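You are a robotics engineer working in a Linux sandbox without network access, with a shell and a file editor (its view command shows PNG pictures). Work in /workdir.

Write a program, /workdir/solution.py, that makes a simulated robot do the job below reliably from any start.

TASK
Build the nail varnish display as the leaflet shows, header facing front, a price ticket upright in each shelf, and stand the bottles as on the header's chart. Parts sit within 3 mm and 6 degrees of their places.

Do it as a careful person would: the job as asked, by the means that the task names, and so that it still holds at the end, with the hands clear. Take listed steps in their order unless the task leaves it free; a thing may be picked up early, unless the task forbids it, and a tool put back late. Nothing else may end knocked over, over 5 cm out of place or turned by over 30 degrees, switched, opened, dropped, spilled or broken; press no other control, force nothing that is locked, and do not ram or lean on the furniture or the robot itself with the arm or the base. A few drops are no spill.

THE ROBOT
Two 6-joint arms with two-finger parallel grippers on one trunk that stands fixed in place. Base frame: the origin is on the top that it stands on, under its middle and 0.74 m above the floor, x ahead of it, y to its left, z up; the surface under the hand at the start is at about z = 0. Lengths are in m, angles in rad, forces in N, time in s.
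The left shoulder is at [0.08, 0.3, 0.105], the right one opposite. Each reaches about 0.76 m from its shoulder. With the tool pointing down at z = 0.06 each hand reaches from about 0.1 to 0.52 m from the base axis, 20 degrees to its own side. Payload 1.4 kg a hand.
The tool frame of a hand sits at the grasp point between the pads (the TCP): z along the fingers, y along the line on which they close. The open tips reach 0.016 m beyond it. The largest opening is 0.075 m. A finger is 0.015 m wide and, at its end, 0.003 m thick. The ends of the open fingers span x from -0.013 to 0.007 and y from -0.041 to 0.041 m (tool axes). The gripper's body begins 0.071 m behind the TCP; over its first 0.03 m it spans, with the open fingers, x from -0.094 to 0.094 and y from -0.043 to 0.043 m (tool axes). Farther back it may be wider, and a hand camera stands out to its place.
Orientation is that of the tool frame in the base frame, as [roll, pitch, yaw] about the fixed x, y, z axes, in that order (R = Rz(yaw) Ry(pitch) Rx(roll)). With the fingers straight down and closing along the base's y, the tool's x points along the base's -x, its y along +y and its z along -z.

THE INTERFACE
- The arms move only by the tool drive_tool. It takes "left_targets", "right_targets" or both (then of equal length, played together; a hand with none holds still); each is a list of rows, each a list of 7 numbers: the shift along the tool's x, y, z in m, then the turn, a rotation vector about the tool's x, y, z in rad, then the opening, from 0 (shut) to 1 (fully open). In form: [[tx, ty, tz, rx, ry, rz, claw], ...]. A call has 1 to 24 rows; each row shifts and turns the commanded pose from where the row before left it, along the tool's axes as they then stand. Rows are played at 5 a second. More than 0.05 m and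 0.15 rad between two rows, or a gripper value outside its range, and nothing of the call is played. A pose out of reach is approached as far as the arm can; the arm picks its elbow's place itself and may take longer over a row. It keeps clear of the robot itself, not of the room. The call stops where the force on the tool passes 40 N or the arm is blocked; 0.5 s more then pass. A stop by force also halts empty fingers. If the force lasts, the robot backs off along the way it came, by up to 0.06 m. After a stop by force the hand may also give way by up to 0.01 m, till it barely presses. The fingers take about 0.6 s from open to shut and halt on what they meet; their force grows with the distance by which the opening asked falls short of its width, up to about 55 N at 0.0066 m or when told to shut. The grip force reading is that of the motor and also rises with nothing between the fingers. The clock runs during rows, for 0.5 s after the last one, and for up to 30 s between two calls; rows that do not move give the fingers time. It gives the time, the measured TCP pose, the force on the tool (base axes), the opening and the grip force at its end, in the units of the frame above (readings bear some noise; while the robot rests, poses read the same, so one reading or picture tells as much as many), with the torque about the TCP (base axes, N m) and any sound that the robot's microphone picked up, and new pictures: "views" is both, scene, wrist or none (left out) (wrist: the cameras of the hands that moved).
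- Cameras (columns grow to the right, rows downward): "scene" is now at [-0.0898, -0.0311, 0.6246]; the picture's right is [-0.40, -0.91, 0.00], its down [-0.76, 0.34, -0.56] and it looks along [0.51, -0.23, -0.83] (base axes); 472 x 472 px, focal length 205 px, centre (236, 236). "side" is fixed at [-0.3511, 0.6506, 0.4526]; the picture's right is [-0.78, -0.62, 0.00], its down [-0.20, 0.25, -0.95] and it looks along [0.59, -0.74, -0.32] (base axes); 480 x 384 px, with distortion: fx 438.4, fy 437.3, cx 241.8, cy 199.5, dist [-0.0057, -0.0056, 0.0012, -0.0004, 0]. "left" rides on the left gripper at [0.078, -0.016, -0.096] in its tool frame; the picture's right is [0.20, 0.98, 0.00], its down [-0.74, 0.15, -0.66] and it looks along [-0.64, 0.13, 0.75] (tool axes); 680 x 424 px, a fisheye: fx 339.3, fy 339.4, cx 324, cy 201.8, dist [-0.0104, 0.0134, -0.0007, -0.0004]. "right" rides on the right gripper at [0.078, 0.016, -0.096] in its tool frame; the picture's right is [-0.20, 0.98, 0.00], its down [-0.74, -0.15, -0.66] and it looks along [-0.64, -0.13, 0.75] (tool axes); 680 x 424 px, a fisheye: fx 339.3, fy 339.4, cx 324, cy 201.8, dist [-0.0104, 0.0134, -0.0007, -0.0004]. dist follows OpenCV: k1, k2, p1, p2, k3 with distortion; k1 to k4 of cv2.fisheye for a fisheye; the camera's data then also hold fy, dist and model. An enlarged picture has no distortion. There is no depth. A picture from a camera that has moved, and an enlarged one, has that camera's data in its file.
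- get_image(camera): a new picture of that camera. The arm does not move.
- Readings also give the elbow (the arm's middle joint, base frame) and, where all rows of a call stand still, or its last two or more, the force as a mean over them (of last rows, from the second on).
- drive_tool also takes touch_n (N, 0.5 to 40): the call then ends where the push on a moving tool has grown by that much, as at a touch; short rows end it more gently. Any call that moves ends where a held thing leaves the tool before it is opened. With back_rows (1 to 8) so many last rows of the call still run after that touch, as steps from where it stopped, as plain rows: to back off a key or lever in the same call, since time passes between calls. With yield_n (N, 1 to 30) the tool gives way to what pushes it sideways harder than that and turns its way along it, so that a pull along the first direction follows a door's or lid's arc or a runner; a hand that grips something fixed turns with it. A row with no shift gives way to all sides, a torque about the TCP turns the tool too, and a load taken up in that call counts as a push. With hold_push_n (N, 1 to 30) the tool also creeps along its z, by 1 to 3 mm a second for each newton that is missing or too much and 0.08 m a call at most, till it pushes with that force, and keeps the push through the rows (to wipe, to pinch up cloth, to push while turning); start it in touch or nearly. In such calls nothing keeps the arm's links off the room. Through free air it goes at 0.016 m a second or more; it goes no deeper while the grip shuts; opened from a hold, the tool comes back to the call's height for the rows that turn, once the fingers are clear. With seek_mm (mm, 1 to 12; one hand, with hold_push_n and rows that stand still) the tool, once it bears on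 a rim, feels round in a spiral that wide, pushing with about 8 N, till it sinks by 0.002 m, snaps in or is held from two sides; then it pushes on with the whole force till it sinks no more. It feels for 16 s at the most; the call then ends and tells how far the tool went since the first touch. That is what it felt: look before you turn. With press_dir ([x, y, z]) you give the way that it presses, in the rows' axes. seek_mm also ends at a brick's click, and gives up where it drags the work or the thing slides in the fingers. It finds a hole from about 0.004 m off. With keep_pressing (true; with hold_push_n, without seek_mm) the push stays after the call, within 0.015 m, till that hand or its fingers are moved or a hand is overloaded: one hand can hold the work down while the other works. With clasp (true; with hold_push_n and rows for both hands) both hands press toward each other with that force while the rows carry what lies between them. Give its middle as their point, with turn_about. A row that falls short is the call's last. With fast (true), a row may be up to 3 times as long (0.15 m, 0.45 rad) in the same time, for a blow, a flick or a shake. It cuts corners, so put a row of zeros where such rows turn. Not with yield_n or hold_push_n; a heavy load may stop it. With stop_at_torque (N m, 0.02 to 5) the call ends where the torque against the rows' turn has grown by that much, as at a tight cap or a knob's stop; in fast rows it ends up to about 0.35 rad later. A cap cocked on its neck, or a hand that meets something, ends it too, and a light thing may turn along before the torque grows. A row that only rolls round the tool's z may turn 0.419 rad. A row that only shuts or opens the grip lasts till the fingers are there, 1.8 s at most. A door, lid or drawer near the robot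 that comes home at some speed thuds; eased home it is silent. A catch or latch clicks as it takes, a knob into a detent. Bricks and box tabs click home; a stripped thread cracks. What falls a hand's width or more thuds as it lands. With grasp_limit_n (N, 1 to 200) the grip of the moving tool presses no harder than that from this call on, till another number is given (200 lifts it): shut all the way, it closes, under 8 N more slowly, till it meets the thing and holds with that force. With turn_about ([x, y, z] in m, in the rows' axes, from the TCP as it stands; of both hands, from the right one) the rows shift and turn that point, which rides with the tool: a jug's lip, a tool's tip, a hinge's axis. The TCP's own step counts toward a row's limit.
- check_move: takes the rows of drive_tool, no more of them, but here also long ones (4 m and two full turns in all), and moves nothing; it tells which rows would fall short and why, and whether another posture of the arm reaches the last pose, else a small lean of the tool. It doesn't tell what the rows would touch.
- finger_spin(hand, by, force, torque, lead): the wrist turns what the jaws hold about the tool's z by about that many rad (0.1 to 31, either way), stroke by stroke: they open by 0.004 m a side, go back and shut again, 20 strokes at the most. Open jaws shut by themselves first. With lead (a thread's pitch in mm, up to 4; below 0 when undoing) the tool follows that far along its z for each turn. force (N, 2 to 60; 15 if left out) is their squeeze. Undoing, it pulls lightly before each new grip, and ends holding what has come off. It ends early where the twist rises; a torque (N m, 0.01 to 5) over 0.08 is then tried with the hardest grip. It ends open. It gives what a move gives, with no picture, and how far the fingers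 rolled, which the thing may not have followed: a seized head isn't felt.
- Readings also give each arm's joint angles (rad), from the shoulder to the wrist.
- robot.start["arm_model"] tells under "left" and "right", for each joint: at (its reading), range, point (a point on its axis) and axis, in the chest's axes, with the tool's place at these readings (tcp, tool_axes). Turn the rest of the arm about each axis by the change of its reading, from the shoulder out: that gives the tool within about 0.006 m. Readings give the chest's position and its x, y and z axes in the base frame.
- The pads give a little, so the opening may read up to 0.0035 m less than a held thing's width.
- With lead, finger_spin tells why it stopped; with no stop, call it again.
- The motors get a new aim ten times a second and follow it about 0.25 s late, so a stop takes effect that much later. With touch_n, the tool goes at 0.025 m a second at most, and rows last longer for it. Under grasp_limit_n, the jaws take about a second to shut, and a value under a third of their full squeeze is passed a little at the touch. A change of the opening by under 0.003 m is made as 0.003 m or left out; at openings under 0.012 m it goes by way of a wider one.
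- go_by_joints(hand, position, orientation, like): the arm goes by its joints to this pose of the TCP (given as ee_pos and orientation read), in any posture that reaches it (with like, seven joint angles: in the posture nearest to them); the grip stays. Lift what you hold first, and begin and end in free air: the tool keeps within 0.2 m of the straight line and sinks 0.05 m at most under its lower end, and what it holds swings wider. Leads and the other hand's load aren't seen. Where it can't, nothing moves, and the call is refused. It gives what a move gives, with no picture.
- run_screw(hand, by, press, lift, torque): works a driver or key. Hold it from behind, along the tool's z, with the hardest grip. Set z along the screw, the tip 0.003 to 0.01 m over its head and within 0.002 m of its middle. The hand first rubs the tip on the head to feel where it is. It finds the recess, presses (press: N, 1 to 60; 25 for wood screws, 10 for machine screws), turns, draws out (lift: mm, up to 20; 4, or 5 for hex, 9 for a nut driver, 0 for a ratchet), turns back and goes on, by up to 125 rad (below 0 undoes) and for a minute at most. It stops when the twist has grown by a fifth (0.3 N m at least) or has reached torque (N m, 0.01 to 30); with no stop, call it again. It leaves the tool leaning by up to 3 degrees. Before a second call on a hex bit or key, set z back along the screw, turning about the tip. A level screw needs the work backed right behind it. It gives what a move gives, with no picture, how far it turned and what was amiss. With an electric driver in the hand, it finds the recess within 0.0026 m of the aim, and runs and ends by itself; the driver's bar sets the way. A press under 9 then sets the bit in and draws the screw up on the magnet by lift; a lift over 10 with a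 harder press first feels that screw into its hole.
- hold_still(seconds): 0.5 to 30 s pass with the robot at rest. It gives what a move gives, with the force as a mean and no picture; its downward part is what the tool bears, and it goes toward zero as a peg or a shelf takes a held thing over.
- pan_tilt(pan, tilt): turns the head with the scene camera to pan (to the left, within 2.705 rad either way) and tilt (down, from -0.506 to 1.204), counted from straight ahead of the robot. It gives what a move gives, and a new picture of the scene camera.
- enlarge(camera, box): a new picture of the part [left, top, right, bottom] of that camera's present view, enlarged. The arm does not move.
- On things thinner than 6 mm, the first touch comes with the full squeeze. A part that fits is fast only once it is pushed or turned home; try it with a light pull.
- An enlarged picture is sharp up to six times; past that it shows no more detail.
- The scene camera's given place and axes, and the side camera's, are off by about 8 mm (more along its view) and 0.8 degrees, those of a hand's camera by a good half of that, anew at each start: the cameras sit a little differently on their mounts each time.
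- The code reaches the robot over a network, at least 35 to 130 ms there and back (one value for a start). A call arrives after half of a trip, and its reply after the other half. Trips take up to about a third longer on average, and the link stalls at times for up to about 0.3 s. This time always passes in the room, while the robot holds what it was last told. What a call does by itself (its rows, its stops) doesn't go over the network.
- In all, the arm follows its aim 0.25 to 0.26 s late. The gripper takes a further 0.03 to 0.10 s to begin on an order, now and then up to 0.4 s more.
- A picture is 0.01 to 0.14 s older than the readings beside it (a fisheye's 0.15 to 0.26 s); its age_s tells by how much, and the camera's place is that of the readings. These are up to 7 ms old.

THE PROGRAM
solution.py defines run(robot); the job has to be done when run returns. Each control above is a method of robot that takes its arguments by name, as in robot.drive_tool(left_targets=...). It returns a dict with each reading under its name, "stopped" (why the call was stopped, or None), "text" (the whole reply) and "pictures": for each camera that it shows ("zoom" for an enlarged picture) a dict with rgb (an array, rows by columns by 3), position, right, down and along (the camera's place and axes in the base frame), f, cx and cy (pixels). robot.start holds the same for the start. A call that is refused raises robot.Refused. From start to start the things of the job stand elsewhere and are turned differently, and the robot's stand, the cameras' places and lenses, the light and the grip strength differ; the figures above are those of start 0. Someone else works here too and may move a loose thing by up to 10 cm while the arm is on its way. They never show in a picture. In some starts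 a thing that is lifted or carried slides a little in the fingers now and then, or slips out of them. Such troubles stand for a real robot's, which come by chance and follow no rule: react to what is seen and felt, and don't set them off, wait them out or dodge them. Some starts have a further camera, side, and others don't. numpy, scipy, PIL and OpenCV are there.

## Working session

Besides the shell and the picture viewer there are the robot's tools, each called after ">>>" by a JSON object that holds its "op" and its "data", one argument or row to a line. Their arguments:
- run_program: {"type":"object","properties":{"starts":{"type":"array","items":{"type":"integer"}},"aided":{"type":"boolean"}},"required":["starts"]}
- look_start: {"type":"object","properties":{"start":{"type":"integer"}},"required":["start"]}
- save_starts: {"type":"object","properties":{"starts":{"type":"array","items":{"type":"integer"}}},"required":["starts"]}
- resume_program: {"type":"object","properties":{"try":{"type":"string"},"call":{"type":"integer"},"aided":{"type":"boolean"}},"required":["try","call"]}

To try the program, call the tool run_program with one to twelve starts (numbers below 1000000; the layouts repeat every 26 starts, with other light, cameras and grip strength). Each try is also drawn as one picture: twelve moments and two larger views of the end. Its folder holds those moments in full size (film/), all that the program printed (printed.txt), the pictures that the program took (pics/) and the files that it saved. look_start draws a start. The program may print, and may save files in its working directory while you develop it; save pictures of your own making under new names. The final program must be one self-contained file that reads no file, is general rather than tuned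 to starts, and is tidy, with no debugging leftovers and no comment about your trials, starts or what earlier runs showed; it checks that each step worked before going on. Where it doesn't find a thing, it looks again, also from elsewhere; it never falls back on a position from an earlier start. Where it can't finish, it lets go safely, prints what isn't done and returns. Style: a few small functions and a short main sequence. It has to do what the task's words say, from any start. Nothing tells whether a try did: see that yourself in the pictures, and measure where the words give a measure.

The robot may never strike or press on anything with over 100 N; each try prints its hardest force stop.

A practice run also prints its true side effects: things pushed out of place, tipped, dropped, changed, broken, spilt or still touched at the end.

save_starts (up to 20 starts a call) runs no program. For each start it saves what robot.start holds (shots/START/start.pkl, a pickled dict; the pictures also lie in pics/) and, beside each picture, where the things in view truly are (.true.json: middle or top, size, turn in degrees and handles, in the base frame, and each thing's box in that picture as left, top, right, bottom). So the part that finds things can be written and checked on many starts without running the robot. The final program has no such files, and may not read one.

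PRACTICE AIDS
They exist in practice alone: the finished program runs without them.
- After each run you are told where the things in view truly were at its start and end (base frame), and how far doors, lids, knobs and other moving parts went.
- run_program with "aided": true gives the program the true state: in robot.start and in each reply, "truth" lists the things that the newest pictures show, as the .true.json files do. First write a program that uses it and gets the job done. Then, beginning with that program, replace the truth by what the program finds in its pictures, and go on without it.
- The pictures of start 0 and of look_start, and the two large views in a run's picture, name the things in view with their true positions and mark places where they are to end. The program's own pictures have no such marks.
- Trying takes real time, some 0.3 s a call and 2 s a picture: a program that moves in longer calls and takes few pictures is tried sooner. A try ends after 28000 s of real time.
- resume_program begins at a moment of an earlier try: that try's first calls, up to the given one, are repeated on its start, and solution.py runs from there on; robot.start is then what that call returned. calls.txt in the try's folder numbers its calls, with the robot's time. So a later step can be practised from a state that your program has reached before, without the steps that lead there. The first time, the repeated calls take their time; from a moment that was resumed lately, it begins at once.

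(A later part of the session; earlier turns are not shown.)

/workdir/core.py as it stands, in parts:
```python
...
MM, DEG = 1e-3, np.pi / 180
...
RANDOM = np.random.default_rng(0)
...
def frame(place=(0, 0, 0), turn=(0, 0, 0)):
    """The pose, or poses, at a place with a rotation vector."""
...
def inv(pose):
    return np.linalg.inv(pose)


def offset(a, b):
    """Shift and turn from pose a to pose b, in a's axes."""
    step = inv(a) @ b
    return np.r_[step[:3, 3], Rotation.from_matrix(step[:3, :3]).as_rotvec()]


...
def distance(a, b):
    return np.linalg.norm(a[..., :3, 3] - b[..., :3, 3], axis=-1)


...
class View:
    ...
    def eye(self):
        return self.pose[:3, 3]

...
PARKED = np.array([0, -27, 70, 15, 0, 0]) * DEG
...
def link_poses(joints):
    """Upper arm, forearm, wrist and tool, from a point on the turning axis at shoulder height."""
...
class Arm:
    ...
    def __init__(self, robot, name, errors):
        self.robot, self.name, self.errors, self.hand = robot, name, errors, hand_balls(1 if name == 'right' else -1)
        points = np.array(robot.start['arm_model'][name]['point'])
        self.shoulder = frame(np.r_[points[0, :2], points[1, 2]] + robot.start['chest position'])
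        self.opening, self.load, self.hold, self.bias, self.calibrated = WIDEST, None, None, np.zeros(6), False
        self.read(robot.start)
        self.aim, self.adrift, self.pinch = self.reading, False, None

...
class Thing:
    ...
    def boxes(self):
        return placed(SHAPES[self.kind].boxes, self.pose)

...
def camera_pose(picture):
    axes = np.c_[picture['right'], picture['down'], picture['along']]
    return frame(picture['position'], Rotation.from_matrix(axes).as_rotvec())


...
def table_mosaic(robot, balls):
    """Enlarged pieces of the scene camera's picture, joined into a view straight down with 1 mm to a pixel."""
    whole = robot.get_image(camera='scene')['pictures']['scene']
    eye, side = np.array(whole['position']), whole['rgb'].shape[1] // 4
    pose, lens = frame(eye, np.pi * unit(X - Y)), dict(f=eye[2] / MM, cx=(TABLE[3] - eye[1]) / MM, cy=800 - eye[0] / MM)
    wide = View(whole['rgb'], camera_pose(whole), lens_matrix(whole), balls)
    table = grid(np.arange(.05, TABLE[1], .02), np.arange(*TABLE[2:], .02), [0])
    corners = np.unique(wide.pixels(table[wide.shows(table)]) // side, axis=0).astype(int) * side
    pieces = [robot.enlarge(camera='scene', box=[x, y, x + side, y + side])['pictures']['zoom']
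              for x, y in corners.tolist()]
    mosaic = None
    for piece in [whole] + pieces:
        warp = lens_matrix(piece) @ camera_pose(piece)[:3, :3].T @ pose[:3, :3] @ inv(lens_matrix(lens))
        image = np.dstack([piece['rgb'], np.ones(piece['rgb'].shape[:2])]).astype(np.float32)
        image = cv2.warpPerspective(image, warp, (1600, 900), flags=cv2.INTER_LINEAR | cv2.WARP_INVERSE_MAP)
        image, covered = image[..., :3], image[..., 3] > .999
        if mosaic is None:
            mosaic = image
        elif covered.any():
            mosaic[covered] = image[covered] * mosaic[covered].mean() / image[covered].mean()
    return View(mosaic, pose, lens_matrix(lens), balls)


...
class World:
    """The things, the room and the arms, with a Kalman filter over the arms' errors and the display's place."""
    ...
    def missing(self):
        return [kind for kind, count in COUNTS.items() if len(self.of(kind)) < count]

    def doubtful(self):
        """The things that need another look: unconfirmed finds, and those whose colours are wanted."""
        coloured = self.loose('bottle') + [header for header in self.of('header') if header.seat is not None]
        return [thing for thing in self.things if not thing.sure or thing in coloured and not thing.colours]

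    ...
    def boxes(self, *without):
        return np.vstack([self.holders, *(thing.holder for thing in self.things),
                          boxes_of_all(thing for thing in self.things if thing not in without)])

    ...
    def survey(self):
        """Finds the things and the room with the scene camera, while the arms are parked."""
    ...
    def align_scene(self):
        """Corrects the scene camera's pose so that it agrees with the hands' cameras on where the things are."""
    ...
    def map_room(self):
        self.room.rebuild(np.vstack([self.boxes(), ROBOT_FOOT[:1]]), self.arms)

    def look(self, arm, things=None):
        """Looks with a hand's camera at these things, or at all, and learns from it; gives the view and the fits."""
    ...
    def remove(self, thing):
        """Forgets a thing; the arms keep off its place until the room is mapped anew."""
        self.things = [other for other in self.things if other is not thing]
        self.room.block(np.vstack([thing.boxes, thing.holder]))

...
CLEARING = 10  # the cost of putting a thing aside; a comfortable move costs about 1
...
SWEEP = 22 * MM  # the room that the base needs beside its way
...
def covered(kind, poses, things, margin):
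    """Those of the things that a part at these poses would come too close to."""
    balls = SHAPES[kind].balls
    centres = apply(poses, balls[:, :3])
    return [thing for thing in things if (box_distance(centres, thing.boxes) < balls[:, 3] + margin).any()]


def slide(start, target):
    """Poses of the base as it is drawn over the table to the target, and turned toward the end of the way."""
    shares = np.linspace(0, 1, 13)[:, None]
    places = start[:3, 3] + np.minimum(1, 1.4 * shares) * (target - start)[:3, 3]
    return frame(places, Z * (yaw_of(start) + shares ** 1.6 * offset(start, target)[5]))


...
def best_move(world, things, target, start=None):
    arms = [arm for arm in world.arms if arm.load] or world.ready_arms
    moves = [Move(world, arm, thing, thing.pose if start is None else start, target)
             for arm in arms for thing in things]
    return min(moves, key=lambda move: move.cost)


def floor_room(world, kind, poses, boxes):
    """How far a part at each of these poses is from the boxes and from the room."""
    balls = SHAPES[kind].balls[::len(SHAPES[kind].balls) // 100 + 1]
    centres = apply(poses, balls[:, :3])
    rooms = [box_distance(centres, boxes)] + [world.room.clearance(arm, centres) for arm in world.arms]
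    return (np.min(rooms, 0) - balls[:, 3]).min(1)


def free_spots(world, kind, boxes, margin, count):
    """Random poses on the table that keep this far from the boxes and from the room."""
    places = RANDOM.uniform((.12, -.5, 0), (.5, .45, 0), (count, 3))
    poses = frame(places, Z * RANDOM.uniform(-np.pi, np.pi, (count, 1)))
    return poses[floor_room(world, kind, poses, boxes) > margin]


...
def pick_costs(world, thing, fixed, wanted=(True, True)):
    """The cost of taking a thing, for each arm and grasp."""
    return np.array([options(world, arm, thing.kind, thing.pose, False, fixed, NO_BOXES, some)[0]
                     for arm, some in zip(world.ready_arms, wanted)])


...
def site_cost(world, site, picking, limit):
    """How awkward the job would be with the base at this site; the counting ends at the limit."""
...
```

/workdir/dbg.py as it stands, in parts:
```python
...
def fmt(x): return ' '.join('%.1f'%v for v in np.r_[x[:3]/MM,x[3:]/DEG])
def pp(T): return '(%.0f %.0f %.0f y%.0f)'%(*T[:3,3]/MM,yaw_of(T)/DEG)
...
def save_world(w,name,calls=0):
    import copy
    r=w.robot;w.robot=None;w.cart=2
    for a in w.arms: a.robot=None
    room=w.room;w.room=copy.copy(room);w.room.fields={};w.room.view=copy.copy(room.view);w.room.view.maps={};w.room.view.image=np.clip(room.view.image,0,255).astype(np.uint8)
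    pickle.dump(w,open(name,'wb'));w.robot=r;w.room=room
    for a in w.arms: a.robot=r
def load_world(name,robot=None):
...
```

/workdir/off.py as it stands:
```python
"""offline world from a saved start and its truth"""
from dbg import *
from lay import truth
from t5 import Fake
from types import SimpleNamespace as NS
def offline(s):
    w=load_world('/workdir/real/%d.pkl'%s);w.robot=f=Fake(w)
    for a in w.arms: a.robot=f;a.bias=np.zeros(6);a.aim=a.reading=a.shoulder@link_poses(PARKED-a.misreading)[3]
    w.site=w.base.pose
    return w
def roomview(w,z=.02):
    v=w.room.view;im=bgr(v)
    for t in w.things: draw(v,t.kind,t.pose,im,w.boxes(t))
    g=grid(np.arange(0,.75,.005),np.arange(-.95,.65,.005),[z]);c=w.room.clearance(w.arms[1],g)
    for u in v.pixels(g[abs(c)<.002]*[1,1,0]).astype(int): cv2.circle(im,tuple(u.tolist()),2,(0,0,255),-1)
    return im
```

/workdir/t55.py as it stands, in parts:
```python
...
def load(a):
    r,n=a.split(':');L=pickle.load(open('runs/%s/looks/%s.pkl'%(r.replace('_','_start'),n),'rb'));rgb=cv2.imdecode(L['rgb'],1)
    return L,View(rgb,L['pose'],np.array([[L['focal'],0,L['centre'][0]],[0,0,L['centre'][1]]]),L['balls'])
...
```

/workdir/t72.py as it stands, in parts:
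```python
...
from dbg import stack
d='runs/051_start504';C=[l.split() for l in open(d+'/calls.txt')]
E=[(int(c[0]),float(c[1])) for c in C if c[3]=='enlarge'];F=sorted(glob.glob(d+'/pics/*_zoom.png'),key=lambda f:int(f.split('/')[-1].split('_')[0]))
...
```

View /workdir/pics/a.png

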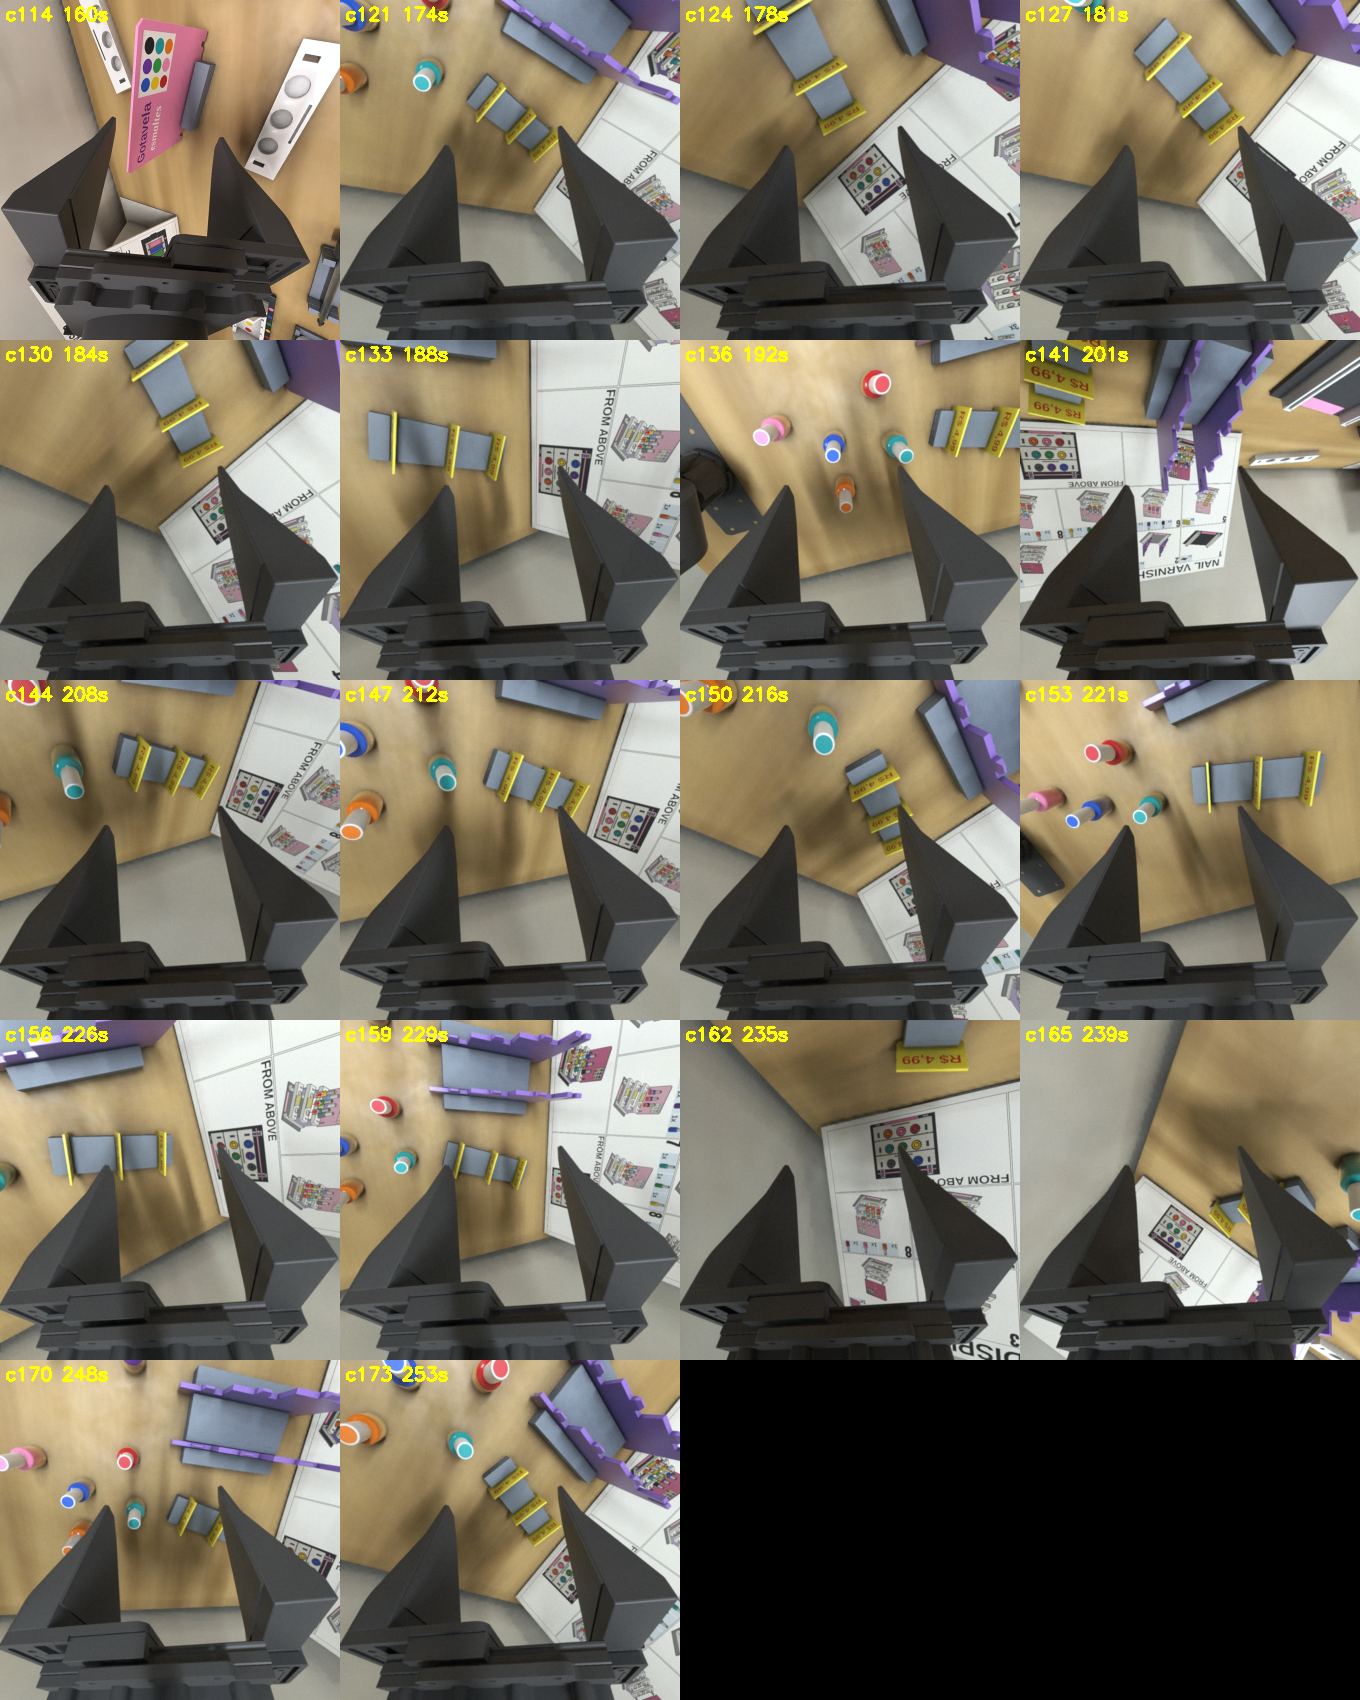

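```bash
cd /workdir && cat > t77.py <<'E'
from dbg import *
from multiprocessing import Pool
def one(name):
    w=load_world(name);t0=time.time();world=w
    base, movable = world.base, world.movable()
    picking = {thing: pick_costs(world, thing, world.boxes(thing, *movable)) for thing in world.things}
    print(name,'picking',[(t.kind[:2],round(picking[t].min(),1)) for t in w.things])
    lowest=site_cost(world, base.pose, picking, np.inf);print(name,'own',lowest,CLEARING)
    fixed, efforts = world.boxes(base, *movable), []
    spots=free_spots(world, 'base', fixed, SWEEP, 6000)
    for site in spots:
        way = slide(base.pose, site)
        room = floor_room(world, 'base', way, fixed)
        if (room > np.minimum(SWEEP, room[0] + np.arange(-1, 12) * 2 * MM)).all():
            clearing, turn = len(covered('base', way, movable, SWEEP)), abs(offset(base.pose, site)[5])
            efforts.append((4 + 2 * clearing + 15 * distance(site, base.pose) + turn, site))
    print(name,len(spots),len(efforts),'room0 %.0f'%(room[0]/MM),'%.0fs'%(time.time()-t0),flush=True)
    for effort, site in sorted(efforts, key=lambda pair: pair[0])[:500]:
        c=site_cost(world, site, picking, 60)
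        if c<60: print(name[-16:],pp(site),'effort %.1f cost %.1f drag %.1f'%(effort,c,best_move(world,[base],site).cost),flush=True)
    print(name,'%.0fs'%(time.time()-t0))
if __name__=='__main__':
    with Pool(2) as P: P.map(one,sys.argv[1:],1)
E
OMP_NUM_THREADS=1 OPENBLAS_NUM_THREADS=1 python3 t77.py runs/053_start526/w125.pkl runs/053_start552/w138.pkl > o1.txt; sort -s -k1,1 o1.txt | cut -c1-260
```

```text
runs/053_start526/w125.pkl picking [('ba', np.float64(0.9)), ('he', np.float64(0.7)), ('ti', np.float64(0.7)), ('ti', np.float64(1.7)), ('bo', np.float64(0.2)), ('bo', np.float64(0.2)), ('bo', np.float64(0.4)), ('bo', np.float64(0.2)), ('bo', np.float64(0.2)),
runs/053_start526/w125.pkl own 120.50929223340904 10
runs/053_start526/w125.pkl 965 513 room0 48 6s
runs/053_start526/w125.pkl 336s
runs/053_start552/w138.pkl picking [('ba', np.float64(0.9)), ('he', np.float64(0.7)), ('si', np.float64(0.2)), ('ti', np.float64(0.7)), ('ti', np.float64(0.6)), ('ti', np.float64(0.6)), ('bo', np.float64(0.2)), ('bo', np.float64(0.2)), ('bo', np.float64(0.2)),
runs/053_start552/w138.pkl own 118.44778946615463 10
runs/053_start552/w138.pkl 908 473 room0 46 6s
runs/053_start552/w138.pkl 366s
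tart526/w125.pkl (290 25 0 y73) effort 7.2 cost 19.1 drag 2.7
tart526/w125.pkl (274 41 0 y78) effort 7.5 cost 19.7 drag 2.7
tart526/w125.pkl (257 48 0 y69) effort 7.9 cost 19.6 drag 2.7
tart526/w125.pkl (237 53 0 y57) effort 8.4 cost 17.8 drag 2.9
tart526/w125.pkl (306 -2 0 y76) effort 8.8 cost 22.0 drag 2.7
tart526/w125.pkl (301 3 0 y79) effort 8.8 cost 21.8 drag 2.7
tart526/w125.pkl (348 2 0 y-117) effort 8.9 cost 16.0 drag 3.1
tart526/w125.pkl (336 4 0 y-113) effort 9.2 cost 15.8 drag 3.1
tart526/w125.pkl (340 6 0 y-106) effort 9.2 cost 15.6 drag 3.1
tart526/w125.pkl (272 4 0 y81) effort 9.2 cost 21.1 drag 2.7
tart526/w125.pkl (269 5 0 y84) effort 9.3 cost 19.7 drag 2.7
tart526/w125.pkl (265 8 0 y84) effort 9.4 cost 19.6 drag 2.7
tart526/w125.pkl (230 78 0 y57) effort 10.7 cost 21.0 drag 3.3
tart526/w125.pkl (287 10 0 y-150) effort 11.3 cost 16.6 drag 2.8
tart526/w125.pkl (249 -10 0 y82) effort 11.6 cost 18.7 drag 2.7
tart526/w125.pkl (250 4 0 y85) effort 11.6 cost 19.2 drag 2.7
tart526/w125.pkl (309 3 0 y-109) effort 11.6 cost 15.4 drag 2.9
tart526/w125.pkl (273 14 0 y-136) effort 11.7 cost 16.1 drag 2.8
tart526/w125.pkl (242 16 0 y81) effort 11.7 cost 18.4 drag 2.7
tart526/w125.pkl (240 3 0 y75) effort 11.8 cost 17.7 drag 2.8
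tart526/w125.pkl (311 57 0 y-77) effort 11.9 cost 16.5 drag 4.3
tart526/w125.pkl (230 14 0 y79) effort 11.9 cost 17.9 drag 2.8
tart526/w125.pkl (283 13 0 y-82) effort 11.9 cost 15.6 drag 4.2
tart526/w125.pkl (226 -9 0 y85) effort 12.0 cost 18.6 drag 2.8
tart526/w125.pkl (282 48 0 y-77) effort 12.1 cost 15.9 drag 3.8
tart526/w125.pkl (297 55 0 y-91) effort 12.2 cost 15.7 drag inf
tart526/w125.pkl (287 70 0 y-75) effort 12.2 cost 16.3 drag 3.8
tart526/w125.pkl (248 59 0 y-138) effort 12.3 cost 16.7 drag 2.9
tart526/w125.pkl (197 -7 0 y77) effort 12.4 cost 16.9 drag 3.1
tart526/w125.pkl (279 103 0 y-61) effort 12.5 cost 16.9 drag 3.5
tart526/w125.pkl (290 112 0 y-63) effort 12.5 cost 18.2 drag 3.5
tart526/w125.pkl (242 77 0 y-59) effort 12.5 cost 15.8 drag 3.4
tart526/w125.pkl (295 107 0 y-75) effort 12.6 cost 16.9 drag 4.1
tart526/w125.pkl (305 89 0 y-95) effort 12.7 cost 16.5 drag inf
tart526/w125.pkl (195 42 0 y94) effort 12.7 cost 19.0 drag 2.8
tart526/w125.pkl (186 -8 0 y94) effort 12.7 cost 17.8 drag 12.3
tart526/w125.pkl (194 20 0 y62) effort 12.8 cost 15.6 drag 3.0
tart526/w125.pkl (180 18 0 y94) effort 12.8 cost 18.3 drag 3.0
tart526/w125.pkl (201 35 0 y53) effort 12.9 cost 16.1 drag 3.1
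tart526/w125.pkl (178 47 0 y89) effort 12.9 cost 18.0 drag 3.0
tart526/w125.pkl (253 104 0 y-85) effort 13.1 cost 16.4 drag 4.8
tart526/w125.pkl (336 -7 0 y-110) effort 13.2 cost 15.8 drag 3.0
tart526/w125.pkl (162 58 0 y93) effort 13.2 cost 18.4 drag 3.2
tart526/w125.pkl (267 130 0 y-80) effort 13.2 cost 16.9 drag 4.3
tart526/w125.pkl (277 172 0 y-63) effort 13.4 cost 19.8 drag 4.1
tart526/w125.pkl (263 173 0 y-63) effort 13.5 cost 19.8 drag 3.8
tart526/w125.pkl (255 -29 0 y82) effort 13.5 cost 18.8 drag 2.8
tart526/w125.pkl (285 30 0 y-140) effort 13.6 cost 17.2 drag 2.9
tart526/w125.pkl (247 9 0 y-152) effort 13.8 cost 16.6 drag 2.8
tart526/w125.pkl (306 22 0 y-95) effort 13.9 cost 15.7 drag 4.3
tart526/w125.pkl (295 18 0 y-108) effort 13.9 cost 15.3 drag 2.9
tart526/w125.pkl (295 21 0 y-107) effort 14.0 cost 15.4 drag 2.9
tart526/w125.pkl (254 19 0 y-61) effort 14.0 cost 20.1 drag 3.5
tart526/w125.pkl (273 9 0 y-113) effort 14.1 cost 15.3 drag 2.8
tart526/w125.pkl (287 1 0 y-98) effort 14.1 cost 15.5 drag 3.0
tart526/w125.pkl (265 37 0 y-78) effort 14.2 cost 15.7 drag 3.7
tart526/w125.pkl (244 55 0 y-61) effort 14.4 cost 15.8 drag 3.4
tart526/w125.pkl (215 12 0 y-144) effort 14.4 cost 15.7 drag 2.8
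tart526/w125.pkl (216 65 0 y91) effort 14.5 cost 19.8 drag 2.8
tart526/w125.pkl (189 64 0 y93) effort 14.9 cost 19.3 drag 3.0
tart526/w125.pkl (210 19 0 y-86) effort 15.1 cost 15.6 drag 4.0
tart526/w125.pkl (275 1 0 y-136) effort 15.7 cost 15.8 drag 2.8
tart526/w125.pkl (201 91 0 y-98) effort 15.8 cost 17.1 drag 3.1
tart526/w125.pkl (260 -29 0 y59) effort 15.8 cost 16.5 drag 2.9
tart526/w125.pkl (227 -27 0 y73) effort 16.1 cost 17.4 drag 2.9
tart526/w125.pkl (244 42 0 y-145) effort 16.1 cost 16.6 drag 2.8
tart526/w125.pkl (219 -37 0 y75) effort 16.2 cost 17.4 drag 2.9
tart526/w125.pkl (217 -22 0 y74) effort 16.2 cost 16.9 drag 2.9
tart526/w125.pkl (210 -19 0 y78) effort 16.2 cost 17.4 drag 3.1
tart526/w125.pkl (213 -32 0 y90) effort 16.3 cost 18.9 drag 2.8
tart526/w125.pkl (228 -5 0 y-138) effort 16.3 cost 15.4 drag 2.8
tart526/w125.pkl (212 -29 0 y72) effort 16.3 cost 16.2 drag 2.9
tart526/w125.pkl (226 -8 0 y55) effort 16.4 cost 15.8 drag 3.0
tart526/w125.pkl (230 33 0 y-136) effort 16.4 cost 15.8 drag 2.8
tart526/w125.pkl (224 -6 0 y52) effort 16.5 cost 16.1 drag 3.0
tart526/w125.pkl (214 -37 0 y62) effort 16.5 cost 15.7 drag 2.9
tart526/w125.pkl (189 -54 0 y85) effort 16.6 cost 17.7 drag 3.0
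tart526/w125.pkl (220 -42 0 y46) effort 16.7 cost 16.0 drag 3.0
tart526/w125.pkl (233 48 0 y-77) effort 16.7 cost 15.6 drag 3.5
tart526/w125.pkl (183 -62 0 y76) effort 16.8 cost 16.3 drag 3.0
tart526/w125.pkl (186 -54 0 y71) effort 16.8 cost 15.7 drag 3.0
tart526/w125.pkl (206 6 0 y-129) effort 16.8 cost 15.3 drag 2.8
tart526/w125.pkl (201 49 0 y-141) effort 16.8 cost 16.5 drag 2.8
tart526/w125.pkl (178 -34 0 y65) effort 17.0 cost 15.5 drag 12.3
tart526/w125.pkl (223 59 0 y-117) effort 17.0 cost 16.5 drag 3.0
tart526/w125.pkl (209 -5 0 y-116) effort 17.0 cost 15.5 drag 2.7
tart526/w125.pkl (164 -43 0 y76) effort 17.0 cost 15.8 drag 12.3
tart526/w125.pkl (205 7 0 y-115) effort 17.1 cost 15.6 drag 2.7
tart526/w125.pkl (230 57 0 y-106) effort 17.1 cost 15.8 drag 2.9
tart526/w125.pkl (177 -62 0 y63) effort 17.1 cost 15.5 drag 3.0
tart526/w125.pkl (214 55 0 y-83) effort 17.2 cost 15.6 drag 3.7
tart526/w125.pkl (182 -7 0 y-111) effort 17.5 cost 16.1 drag 3.0
tart526/w125.pkl (203 60 0 y-93) effort 17.5 cost 15.9 drag 13.6
tart526/w125.pkl (261 -22 0 y-156) effort 17.5 cost 16.4 drag 2.8
tart526/w125.pkl (242 -6 0 y-152) effort 17.9 cost 16.3 drag 2.8
tart526/w125.pkl (262 -50 0 y-140) effort 17.9 cost 15.4 drag 2.7
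tart526/w125.pkl (282 -14 0 y-84) effort 18.0 cost 15.6 drag 4.0
tart526/w125.pkl (246 -9 0 y-134) effort 18.1 cost 15.4 drag 2.8
tart526/w125.pkl (235 -65 0 y-153) effort 18.2 cost 15.6 drag 2.7
tart526/w125.pkl (251 -52 0 y-132) effort 18.2 cost 15.1 drag 2.7
tart526/w125.pkl (275 -19 0 y-103) effort 18.3 cost 15.5 drag 2.9
tart526/w125.pkl (260 -25 0 y-109) effort 18.4 cost 15.3 drag 2.8
tart526/w125.pkl (210 -38 0 y-146) effort 18.5 cost 15.7 drag 2.7
tart552/w138.pkl (290 25 0 y73) effort 7.2 cost 17.9 drag 2.7
tart552/w138.pkl (237 53 0 y57) effort 8.4 cost 17.6 drag 2.9
tart552/w138.pkl (306 -2 0 y76) effort 8.8 cost 20.0 drag 2.7
tart552/w138.pkl (301 3 0 y79) effort 8.8 cost 19.9 drag 2.7
tart552/w138.pkl (348 2 0 y-117) effort 8.9 cost 14.3 drag 3.3
tart552/w138.pkl (272 4 0 y81) effort 9.2 cost 19.5 drag 2.7
tart552/w138.pkl (269 5 0 y84) effort 9.3 cost 18.4 drag 2.7
tart552/w138.pkl (265 8 0 y84) effort 9.3 cost 18.0 drag 2.7
tart552/w138.pkl (336 -7 0 y-110) effort 11.1 cost 14.0 drag 3.0
tart552/w138.pkl (336 4 0 y-113) effort 11.1 cost 14.1 drag 3.1
tart552/w138.pkl (340 6 0 y-106) effort 11.2 cost 14.1 drag 3.1
tart552/w138.pkl (249 -10 0 y82) effort 11.5 cost 17.3 drag 2.7
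tart552/w138.pkl (250 4 0 y85) effort 11.6 cost 17.8 drag 2.7
tart552/w138.pkl (309 3 0 y-109) effort 11.6 cost 13.9 drag 2.9
tart552/w138.pkl (242 16 0 y81) effort 11.7 cost 17.0 drag 2.7
tart552/w138.pkl (240 3 0 y75) effort 11.8 cost 16.1 drag 2.8
tart552/w138.pkl (306 22 0 y-95) effort 11.9 cost 13.9 drag 4.6
tart552/w138.pkl (230 14 0 y79) effort 11.9 cost 16.4 drag 2.8
tart552/w138.pkl (226 -9 0 y85) effort 11.9 cost 17.1 drag 2.8
tart552/w138.pkl (311 57 0 y-77) effort 11.9 cost 14.7 drag 4.4
tart552/w138.pkl (282 48 0 y-77) effort 12.1 cost 14.1 drag 3.8
tart552/w138.pkl (297 55 0 y-91) effort 12.2 cost 13.9 drag inf
tart552/w138.pkl (287 70 0 y-75) effort 12.3 cost 14.5 drag 3.8
tart552/w138.pkl (197 -7 0 y77) effort 12.4 cost 15.9 drag 3.1
tart552/w138.pkl (216 65 0 y91) effort 12.4 cost 18.3 drag 2.8
tart552/w138.pkl (279 103 0 y-61) effort 12.5 cost 17.0 drag 3.5
tart552/w138.pkl (242 77 0 y-59) effort 12.5 cost 14.3 drag 3.4
tart552/w138.pkl (290 112 0 y-63) effort 12.5 cost 17.9 drag 3.5
tart552/w138.pkl (295 107 0 y-75) effort 12.6 cost 14.5 drag 4.2
tart552/w138.pkl (195 42 0 y94) effort 12.7 cost 17.7 drag 2.9
tart552/w138.pkl (186 -8 0 y94) effort 12.7 cost 16.3 drag 3.5
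tart552/w138.pkl (305 89 0 y-95) effort 12.7 cost 14.1 drag inf
tart552/w138.pkl (194 20 0 y62) effort 12.7 cost 14.1 drag 3.0
tart552/w138.pkl (180 18 0 y94) effort 12.8 cost 16.5 drag 2.8
tart552/w138.pkl (201 35 0 y53) effort 12.8 cost 14.7 drag 3.1
tart552/w138.pkl (178 47 0 y89) effort 12.8 cost 16.6 drag 3.0
tart552/w138.pkl (253 104 0 y-85) effort 13.1 cost 14.2 drag 4.6
tart552/w138.pkl (162 58 0 y93) effort 13.2 cost 17.1 drag 2.8
tart552/w138.pkl (287 10 0 y-150) effort 13.2 cost 14.4 drag 2.8
tart552/w138.pkl (267 130 0 y-80) effort 13.2 cost 14.4 drag 4.5
tart552/w138.pkl (277 172 0 y-63) effort 13.4 cost 17.3 drag 4.6
tart552/w138.pkl (255 -29 0 y82) effort 13.5 cost 17.3 drag 2.8
tart552/w138.pkl (263 173 0 y-63) effort 13.5 cost 17.0 drag 4.0
tart552/w138.pkl (275 1 0 y-136) effort 13.6 cost 14.2 drag 2.8
tart552/w138.pkl (273 14 0 y-136) effort 13.7 cost 14.5 drag 2.9
tart552/w138.pkl (247 9 0 y-152) effort 13.8 cost 14.8 drag 2.8
tart552/w138.pkl (260 -29 0 y59) effort 13.8 cost 14.7 drag 2.9
tart552/w138.pkl (201 91 0 y-98) effort 13.8 cost 15.6 drag 3.3
tart552/w138.pkl (295 18 0 y-108) effort 13.9 cost 13.8 drag 3.0
tart552/w138.pkl (283 13 0 y-82) effort 13.9 cost 13.8 drag 4.2
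tart552/w138.pkl (295 21 0 y-107) effort 13.9 cost 13.8 drag 3.0
tart552/w138.pkl (287 1 0 y-98) effort 14.1 cost 13.9 drag 3.1
tart552/w138.pkl (210 -19 0 y78) effort 14.2 cost 15.8 drag 2.9
tart552/w138.pkl (265 37 0 y-78) effort 14.2 cost 13.9 drag 3.7
tart552/w138.pkl (244 55 0 y-61) effort 14.3 cost 14.4 drag 3.4
tart552/w138.pkl (215 12 0 y-144) effort 14.4 cost 14.1 drag 2.8
tart552/w138.pkl (224 -6 0 y52) effort 14.4 cost 15.0 drag 3.0
tart552/w138.pkl (189 64 0 y93) effort 14.8 cost 17.6 drag 3.0
tart552/w138.pkl (223 59 0 y-117) effort 15.0 cost 14.9 drag 3.0
tart552/w138.pkl (230 57 0 y-106) effort 15.0 cost 14.2 drag 3.0
tart552/w138.pkl (210 19 0 y-86) effort 15.1 cost 13.8 drag 4.1
tart552/w138.pkl (282 -14 0 y-84) effort 15.9 cost 13.9 drag 4.2
tart552/w138.pkl (254 19 0 y-61) effort 16.0 cost 20.2 drag 3.5
tart552/w138.pkl (227 -27 0 y73) effort 16.0 cost 15.8 drag 2.9
tart552/w138.pkl (273 9 0 y-113) effort 16.1 cost 13.8 drag 2.9
tart552/w138.pkl (244 42 0 y-145) effort 16.1 cost 14.5 drag 2.8
tart552/w138.pkl (219 -37 0 y75) effort 16.1 cost 15.9 drag 2.9
tart552/w138.pkl (217 -22 0 y74) effort 16.1 cost 15.7 drag 2.9
tart552/w138.pkl (228 -5 0 y-138) effort 16.3 cost 13.8 drag 2.8
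tart552/w138.pkl (212 -29 0 y72) effort 16.3 cost 14.9 drag 2.9
tart552/w138.pkl (226 -8 0 y55) effort 16.3 cost 14.1 drag 3.0
tart552/w138.pkl (230 33 0 y-136) effort 16.4 cost 13.9 drag 2.8
tart552/w138.pkl (214 -37 0 y62) effort 16.4 cost 14.3 drag 2.9
tart552/w138.pkl (243 1 0 y-113) effort 16.5 cost 13.7 drag 2.8
tart552/w138.pkl (189 -54 0 y85) effort 16.6 cost 16.3 drag 3.3
tart552/w138.pkl (220 -42 0 y46) effort 16.6 cost 15.2 drag 3.0
tart552/w138.pkl (233 48 0 y-77) effort 16.7 cost 13.8 drag 3.5
tart552/w138.pkl (183 -62 0 y76) effort 16.7 cost 14.9 drag 3.0
tart552/w138.pkl (186 -54 0 y71) effort 16.8 cost 14.3 drag 3.0
tart552/w138.pkl (206 6 0 y-129) effort 16.8 cost 13.6 drag 2.8
tart552/w138.pkl (201 49 0 y-141) effort 16.8 cost 14.7 drag 2.8
tart552/w138.pkl (178 -34 0 y65) effort 16.9 cost 14.1 drag 12.3
tart552/w138.pkl (209 -5 0 y-116) effort 16.9 cost 13.9 drag 2.7
tart552/w138.pkl (164 -43 0 y76) effort 17.0 cost 14.4 drag 12.3
tart552/w138.pkl (205 7 0 y-115) effort 17.0 cost 13.9 drag 2.8
tart552/w138.pkl (214 55 0 y-83) effort 17.1 cost 13.9 drag 3.7
tart552/w138.pkl (182 -7 0 y-111) effort 17.4 cost 14.4 drag 2.8
tart552/w138.pkl (261 -22 0 y-156) effort 17.5 cost 14.5 drag 2.8
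tart552/w138.pkl (203 60 0 y-93) effort 17.5 cost 14.1 drag 4.6
tart552/w138.pkl (242 -6 0 y-152) effort 17.8 cost 14.7 drag 2.8
tart552/w138.pkl (262 -50 0 y-140) effort 17.9 cost 13.7 drag 2.7
tart552/w138.pkl (246 -9 0 y-134) effort 18.1 cost 13.9 drag 2.8
tart552/w138.pkl (235 -65 0 y-153) effort 18.1 cost 14.1 drag 2.7
tart552/w138.pkl (251 -52 0 y-132) effort 18.2 cost 13.6 drag 2.7
tart552/w138.pkl (275 -19 0 y-103) effort 18.2 cost 13.8 drag 2.9
tart552/w138.pkl (260 -25 0 y-109) effort 18.3 cost 13.6 drag 2.8
tart552/w138.pkl (210 -38 0 y-146) effort 18.4 cost 14.1 drag 2.7
tart552/w138.pkl (231 -11 0 y-76) effort 18.5 cost 14.1 drag 3.7
tart552/w138.pkl (234 -30 0 y-91) effort 18.8 cost 13.7 drag 4.1
tart552/w138.pkl (232 -21 0 y-94) effort 18.9 cost 13.7 drag 4.1
tart552/w138.pkl (211 9 0 y-82) effort 19.0 cost 13.8 drag 4.1
tart552/w138.pkl (231 -51 0 y-99) effort 19.0 cost 13.7 drag 2.9
tart552/w138.pkl (213 -66 0 y-117) effort 19.0 cost 13.9 drag 2.7
tart552/w138.pkl (227 -72 0 y-98) effort 19.2 cost 13.8 drag 2.9
tart552/w138.pkl (193 -63 0 y-122) effort 19.2 cost 13.9 drag 2.8
tart552/w138.pkl (205 -86 0 y-119) effort 19.2 cost 14.1 drag 2.7
tart552/w138.pkl (181 -48 0 y-123) effort 19.3 cost 14.2 drag 2.8
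tart552/w138.pkl (184 -37 0 y-111) effort 19.4 cost 14.4 drag 12.4
```

```bash
cd /workdir && cat > rep.py <<'E'
"""replays the looks of an unaided try: rep.py run_start seed"""
from dbg import *
import json
from types import SimpleNamespace as NS
from lay import truth
def pic(f):
    j=json.load(open(f[:-4]+'.json'));j['rgb']=cv2.imread(f)[...,::-1].copy();return j
def replay(d,seed,last=9999):
    core.RANDOM.bit_generator.state=np.random.default_rng(seed).bit_generator.state
    L=int(d.split('start')[1])%26;start=pickle.load(open('shots/%d/start.pkl'%L,'rb'))
    C=[l.split() for l in open(d+'/calls.txt')];E=[c for c in C if c[3] in('enlarge','get_image')]
    F=sorted([f for f in glob.glob(d+'/pics/*.png') if '/000_' not in f],key=lambda f:int(f.split('/')[-1].split('_')[0]));assert len(E)==len(F)
    Q=[pic(f) for e,f in zip(E,F) if int(e[0])<=last];N=[int(e[0]) for e in E]
    def nxt(**k): p=Q.pop(0);N.pop(0);return {'pictures':{'scene':p,'zoom':p}}
    r=NS(start=start,get_image=nxt,enlarge=nxt);w=World(r)
    mount={a.name:inv(a.reading)@camera_pose(pic(d+'/pics/000_%s.png'%a.name)) for a in w.arms}
    return w,Q,N,mount
if __name__=='__main__':
    d='runs/'+sys.argv[1].replace('_','_start');w,Q,N,mount=replay(d,int(sys.argv[2]))
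    print({k:fmt(offset(np.eye(4),v)) for k,v in mount.items()},[a.shoulder[:3,3] for a in w.arms],Q[0]['position'])
E
python3 rep.py 052_526 0; python3 - <<'E'
import pickle,numpy as np,sys
sys.path.insert(0,'/workdir')
from dbg import *
w=pickle.load(open('/workdir/runs/053_start526/w125.pkl','rb'))
print([a.shoulder[:3,3] for a in w.arms])
p=pickle.load(open('/workdir/runs/053_start526/looks/002.pkl','rb'));print(p.keys())
E
sed -n 20,24p runs/052_start526/calls.txt; grep -n "RANDOM =" src/*.py; cat runs/053_start526/pics/0[23]*_zoom.json | head -c 1500; sed -n 1,12p runs/053_start526/joints.txt
```

```text
{'left': '78.3 -16.6 -96.2 -34.3 -28.0 74.7', 'right': '79.2 16.4 -96.7 -29.5 -36.3 96.9'} [array([0.06 , 0.3  , 0.105]), array([ 0.06 , -0.3  ,  0.105])] [-0.0819, -0.0098, 0.6267]
[array([0.06 , 0.3  , 0.105]), array([ 0.06 , -0.3  ,  0.105])]
dict_keys(['rgb', 'pose', 'focal', 'centre', 'balls', 'pre', 'fits', 'boxes', 'truth', 'tool'])
20 35.8 s check_move
21 40.6 s drive_tool
22 40.7 s get_image
23 40.8 s enlarge
24 41.1 s enlarge
src/1_geometry.py:21:RANDOM = np.random.default_rng(0)
{"position": [-0.0819, -0.0098, 0.6267], "right": [-0.125, -0.9922, 0.0], "down": [-0.8074, 0.1018, -0.5812], "along": [0.5766, -0.0727, -0.8138], "f": 975.7, "cx": -472.0, "cy": 472.0, "age_s": 0.11}{"position": [-0.0819, -0.0098, 0.6267], "right": [-0.125, -0.9922, 0.0], "down": [-0.8074, 0.1018, -0.5812], "along": [0.5766, -0.0727, -0.8138], "f": 975.7, "cx": -472.0, "cy": 0.0, "age_s": 0.124}{"position": [-0.0819, -0.0098, 0.6267], "right": [-0.125, -0.9922, 0.0], "down": [-0.8074, 0.1018, -0.5812], "along": [0.5766, -0.0727, -0.8138], "f": 1439.1, "cx": 365.8, "cy": 221.2, "age_s": 0.099}{"position": [0.1143, 0.0844, 0.2153], "right": [0.5295, 0.7799, 0.3337], "down": [0.0916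, -0.4436, 0.8915], "along": [0.8434, -0.4414, -0.3064], "f": 386.7, "cx": 339.9, "cy": 317.5, "age_s": 0.205}{"position": [-0.0819, -0.0098, 0.6267], "right": [-0.125, -0.9922, 0.0], "down": [-0.8074, 0.1018, -0.5812], "along": [0.5766, -0.0727, -0.8138], "f": 1439.1, "cx": 365.8, "cy": 221.2, "age_s": 0.107}{"position": [0.3143, -0.2203, 0.3646], "right": [-0.4723, -0.6639, -0.5799], "down": [-0.871, 0.2504, 0.4227], "along": [-0.1355, 0.7046, -0.6965], "f": 386.7, "cx": 339.9, "cy": 317.5, "age_s": 0.216}{"position": [-0.0819, -0.0098, 0.6267], "right": [-0.125, -0.9922, 0.0], "down": [-0.8074, 0.1018, -0.5812], "along": [0.5766, -0.0727, -0.8138], "f": 1439.1, "cx": 365.8, "cy": 221.2, "age_s": 0.119}4 left 26 | 0.00 -27.00 70.00 15.00 0.00 0.00 | 0.16 -0.43 0.43 0.62 0.09 -0.08 | 0.00 0.00 0.00 0.00 0.00 0.00 | -0.80 -1.70 -1.30 | 75.0 0
8 right 26 | 0.00 -27.00 70.00 15.00 0.00 0.00 | -0.80 -0.11 0.02 1.62 0.56 0.26 | 0.00 0.00 0.00 0.00 0.00 0.00 | 0.40 2.00 -1.10 | 75.0 0
21 right 20 | 73.18 12.09 83.11 77.93 -34.93 98.77 | -0.06 -0.84 -0.40 -0.92 0.62 -0.99 | 0.00 0.00 0.00 0.00 0.00 0.00 | 0.10 0.50 1.50 | 75.0 0
28 right 29 | 44.93 -24.14 102.02 65.12 -5.05 -109.32 | -0.05 0.18 -0.54 0.70 -0.23 0.16 | 0.00 0.00 0.00 0.00 0.00 0.00 | 0.40 1.40 2.70 | 75.0 0
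33 right 12 | 72.42 5.86 88.12 79.34 -34.01 -30.53 | -0.09 -0.78 1.16 -0.64 0.96 -0.52 | 0.00 0.00 0.00 0.00 0.00 0.00 | 0.00 -2.90 -2.10 | 75.0 0
38 right 16 | 45.44 0.21 95.68 62.98 -6.85 37.40 | 0.11 1.00 -0.91 0.95 -0.39 -0.85 | 0.00 0.00 0.00 0.00 0.00 0.00 | 1.80 2.20 2.20 | 75.0 0
43 right 13 | 33.78 -35.35 138.29 32.92 13.99 96.01 | -0.07 0.57 -0.73 0.77 -0.23 -1.02 | 0.00 0.00 0.00 0.00 0.00 0.00 | 0.50 1.20 1.00 | 75.0 0
48 right 22 | 32.33 -25.22 123.63 44.16 14.01 -38.10 | 0.36 -0.26 0.97 -0.98 -0.16 0.44 | 0.00 0.00 0.00 0.00 0.00 0.00 | -0.80 -0.20 -2.00 | 75.0 0
53 right 9 | 31.02 21.51 69.62 80.81 19.76 -71.00 | 0.20 -1.11 1.97 -1.39 -0.50 0.55 | 0.00 0.00 0.00 0.00 0.00 0.00 | -4.00 -1.80 -2.50 | 75.0 0
58 right 17 | 28.01 33.16 66.47 75.40 25.51 15.44 | 0.22 -1.24 0.38 0.61 -0.76 -0.78 | 0.00 0.00 0.00 0.00 0.00 0.00 | -3.40 -1.20 -0.30 | 75.0 0
63 right 22 | 0.00 -27.00 70.00 15.00 0.00 0.00 | 0.38 -0.57 0.17 0.91 0.38 0.49 | 0.00 0.00 0.00 0.00 0.00 0.00 | 0.20 0.50 1.40 | 75.0 0
65 left 20 | -71.67 -1.02 99.07 59.27 33.26 -109.43 | 0.15 -0.44 -1.16 -0.40 -0.74 1.12 | 0.00 0.00 0.00 0.00 0.00 0.00 | -0.70 -0.30 1.90 | 75.0 0
```

```bash
cd /workdir && cat > t78.py <<'E'
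from rep import *
import off
from multiprocessing import Pool
def one(seed):
    d='runs/052_start526';w,Q,N,mount=replay(d,seed)
    w0=pickle.load(open('runs/053_start526/w125.pkl','rb'));z=pic(sorted(glob.glob('runs/053_start526/pics/*_zoom.png'))[-1])
    R=inv(mount['right'])@inv(w0.arms[1].reading)@camera_pose(z)
    def park():
        for a in w.arms: a.aim=a.reading=a.shoulder@link_poses(PARKED)[3]
    park();w.survey();out=['survey missing %s'%w.missing()];k=0
    while Q:
        if Q[0]['f']!=386.7: Q.pop(0);N.pop(0);continue
        a=w.arms[int(k<8 or k>16)];park();a.aim=a.reading=camera_pose(Q[0])@inv(mount[a.name]@R);n=N[0];before=list(w.things)
        t=w.doubtful()[0] if k>15 and w.doubtful() else None
        v,fits=w.look(a);a.calibrated=k%8>2 or k>15
        if t is not None:
            t.inspections=0 if t.sure else t.inspections+1
            if t.inspections>2: w.remove(t)
        if k in(7,15): park();w.map_room()
        out.append('c%d lost %s new %s doubt %s'%(n,[t.kind+pp(t.pose) for t in before if t not in w.things],[t.kind+pp(t.pose) for t in w.things if t not in before],[t.kind[:2] for t in w.doubtful()]));k+=1
    park();w.align_scene();w.map_room()
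    picking = {thing: pick_costs(w, thing, w.boxes(thing, *w.movable())) for thing in w.things}
    out.append(' '.join('%s%s %.1f'%(t.kind[:2],pp(t.pose),picking[t].min()) for t in w.things if t.kind!='bottle'));out.append('scene '+fmt(offset(np.eye(4),w.scene_error)))
    out.append('own %.1f'%site_cost(w,w.base.pose,picking,np.inf)+' alt %.1f'%site_cost(w,frame([.29,.025,0],Z*73*DEG),picking,np.inf)+' drag %.1f'%best_move(w,[w.base],frame([.29,.025,0],Z*73*DEG)).cost)
    cv2.imwrite('pics/r%d.png'%seed,off.roomview(w,.05));save_world(w,'pics/r%d.pkl'%seed)
    return '\n'.join(l for l in out if 'lost [] new []' not in l)
if __name__=='__main__':
    with Pool(2) as P:
        for o in P.map(one,range(4),1): print(o,'\n')
E
time OMP_NUM_THREADS=1 OPENBLAS_NUM_THREADS=1 python3 t78.py
```

```text
survey missing ['side']
c96 lost [] new ['side(426 -187 6 y-94)', 'side(422 -243 6 y-92)'] doubt ['he', 'ti', 'ti', 'ti', 'bo', 'bo', 'bo', 'bo', 'bo', 'bo', 'si', 'si']
c133 lost ['bottle(227 -294 0 y-133)'] new [] doubt ['bo', 'bo', 'bo']
c136 lost [] new ['bottle(234 -302 0 y156)'] doubt ['bo']
c147 lost ['bottle(236 -302 -1 y156)'] new [] doubt []
c153 lost [] new ['bottle(235 -299 0 y92)'] doubt ['bo']
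c162 lost ['bottle(235 -299 0 y92)'] new [] doubt []
c170 lost [] new ['bottle(236 -302 0 y133)'] doubt ['bo']
ba(353 -5 0 y82) 0.9 he(475 207 6 y-111) 0.7 ti(422 -346 7 y-108) 0.7 ti(469 -362 7 y-108) 0.6 ti(466 -361 6 y73) 0.6 sh(341 243 -0 y-108) 0.7 sh(167 73 1 y115) 0.7 sh(631 109 -1 y104) 2.1 si(426 -186 5 y-94) 0.2 si(421 -242 6 y-94) 0.2
scene -0.9 0.4 12.8 -0.9 -0.2 0.1
own 118.8 alt 17.6 drag 3.2 

survey missing ['side']
c96 lost [] new ['side(426 -189 6 y-93)'] doubt ['he', 'ti', 'ti', 'ti', 'bo', 'bo', 'bo', 'bo', 'bo', 'bo', 'si']
ba(352 -5 0 y82) 0.9 he(475 207 6 y-111) 0.7 si(420 -242 6 y-94) 0.2 ti(421 -346 7 y72) 0.7 ti(466 -361 6 y-108) 0.7 ti(466 -361 6 y72) 0.7 sh(340 243 -0 y-108) 0.7 sh(166 73 1 y115) 0.7 sh(631 109 -1 y104) 2.1 si(426 -186 5 y-94) 0.2
scene -1.3 0.1 13.2 -0.7 -0.1 0.1
own 118.8 alt 17.7 drag 3.2 

survey missing ['side']
c96 lost [] new ['side(425 -187 6 y-94)', 'side(422 -243 6 y-92)'] doubt ['he', 'ti', 'ti', 'ti', 'bo', 'bo', 'bo', 'bo', 'bo', 'bo', 'si', 'si']
c133 lost ['bottle(227 -294 0 y-133)'] new [] doubt ['bo', 'bo', 'bo']
c136 lost [] new ['bottle(234 -302 0 y154)'] doubt ['bo']
c147 lost ['bottle(234 -302 0 y154)'] new [] doubt []
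c153 lost [] new ['bottle(235 -299 0 y92)'] doubt ['bo']
c162 lost ['bottle(235 -299 0 y92)'] new [] doubt []
c170 lost [] new ['bottle(236 -302 0 y133)'] doubt ['bo']
ba(352 -5 0 y82) 0.9 he(475 207 6 y-111) 0.7 ti(422 -346 7 y72) 0.7 ti(469 -362 7 y-108) 0.6 ti(468 -361 6 y73) 0.7 sh(340 243 -0 y-108) 0.7 sh(166 73 1 y115) 0.7 sh(631 110 -1 y104) 2.1 si(426 -186 5 y-94) 0.2 si(421 -242 6 y-94) 0.2
scene -1.2 0.2 13.2 -0.8 -0.1 0.1
own 118.8 alt 17.7 drag 3.2 

survey missing ['side']
c96 lost [] new ['side(426 -187 6 y-94)', 'side(422 -243 6 y-92)'] doubt ['he', 'ti', 'ti', 'ti', 'bo', 'bo', 'bo', 'bo', 'bo', 'bo', 'si', 'si']
ba(353 -5 0 y82) 0.9 he(475 207 6 y-111) 0.7 ti(422 -346 7 y72) 0.7 ti(467 -361 7 y73) 0.6 ti(466 -361 6 y-107) 0.7 sh(341 243 -0 y-108) 0.7 sh(167 73 1 y115) 0.7 sh(631 109 -1 y104) 2.1 si(426 -186 5 y-94) 0.2 si(421 -242 6 y-94) 0.2
scene -0.9 0.4 13.0 -0.8 -0.2 0.0
own 118.8 alt 17.6 drag 3.2 

real	1m52.979s
user	3m40.710s
sys	0m1.346s
```

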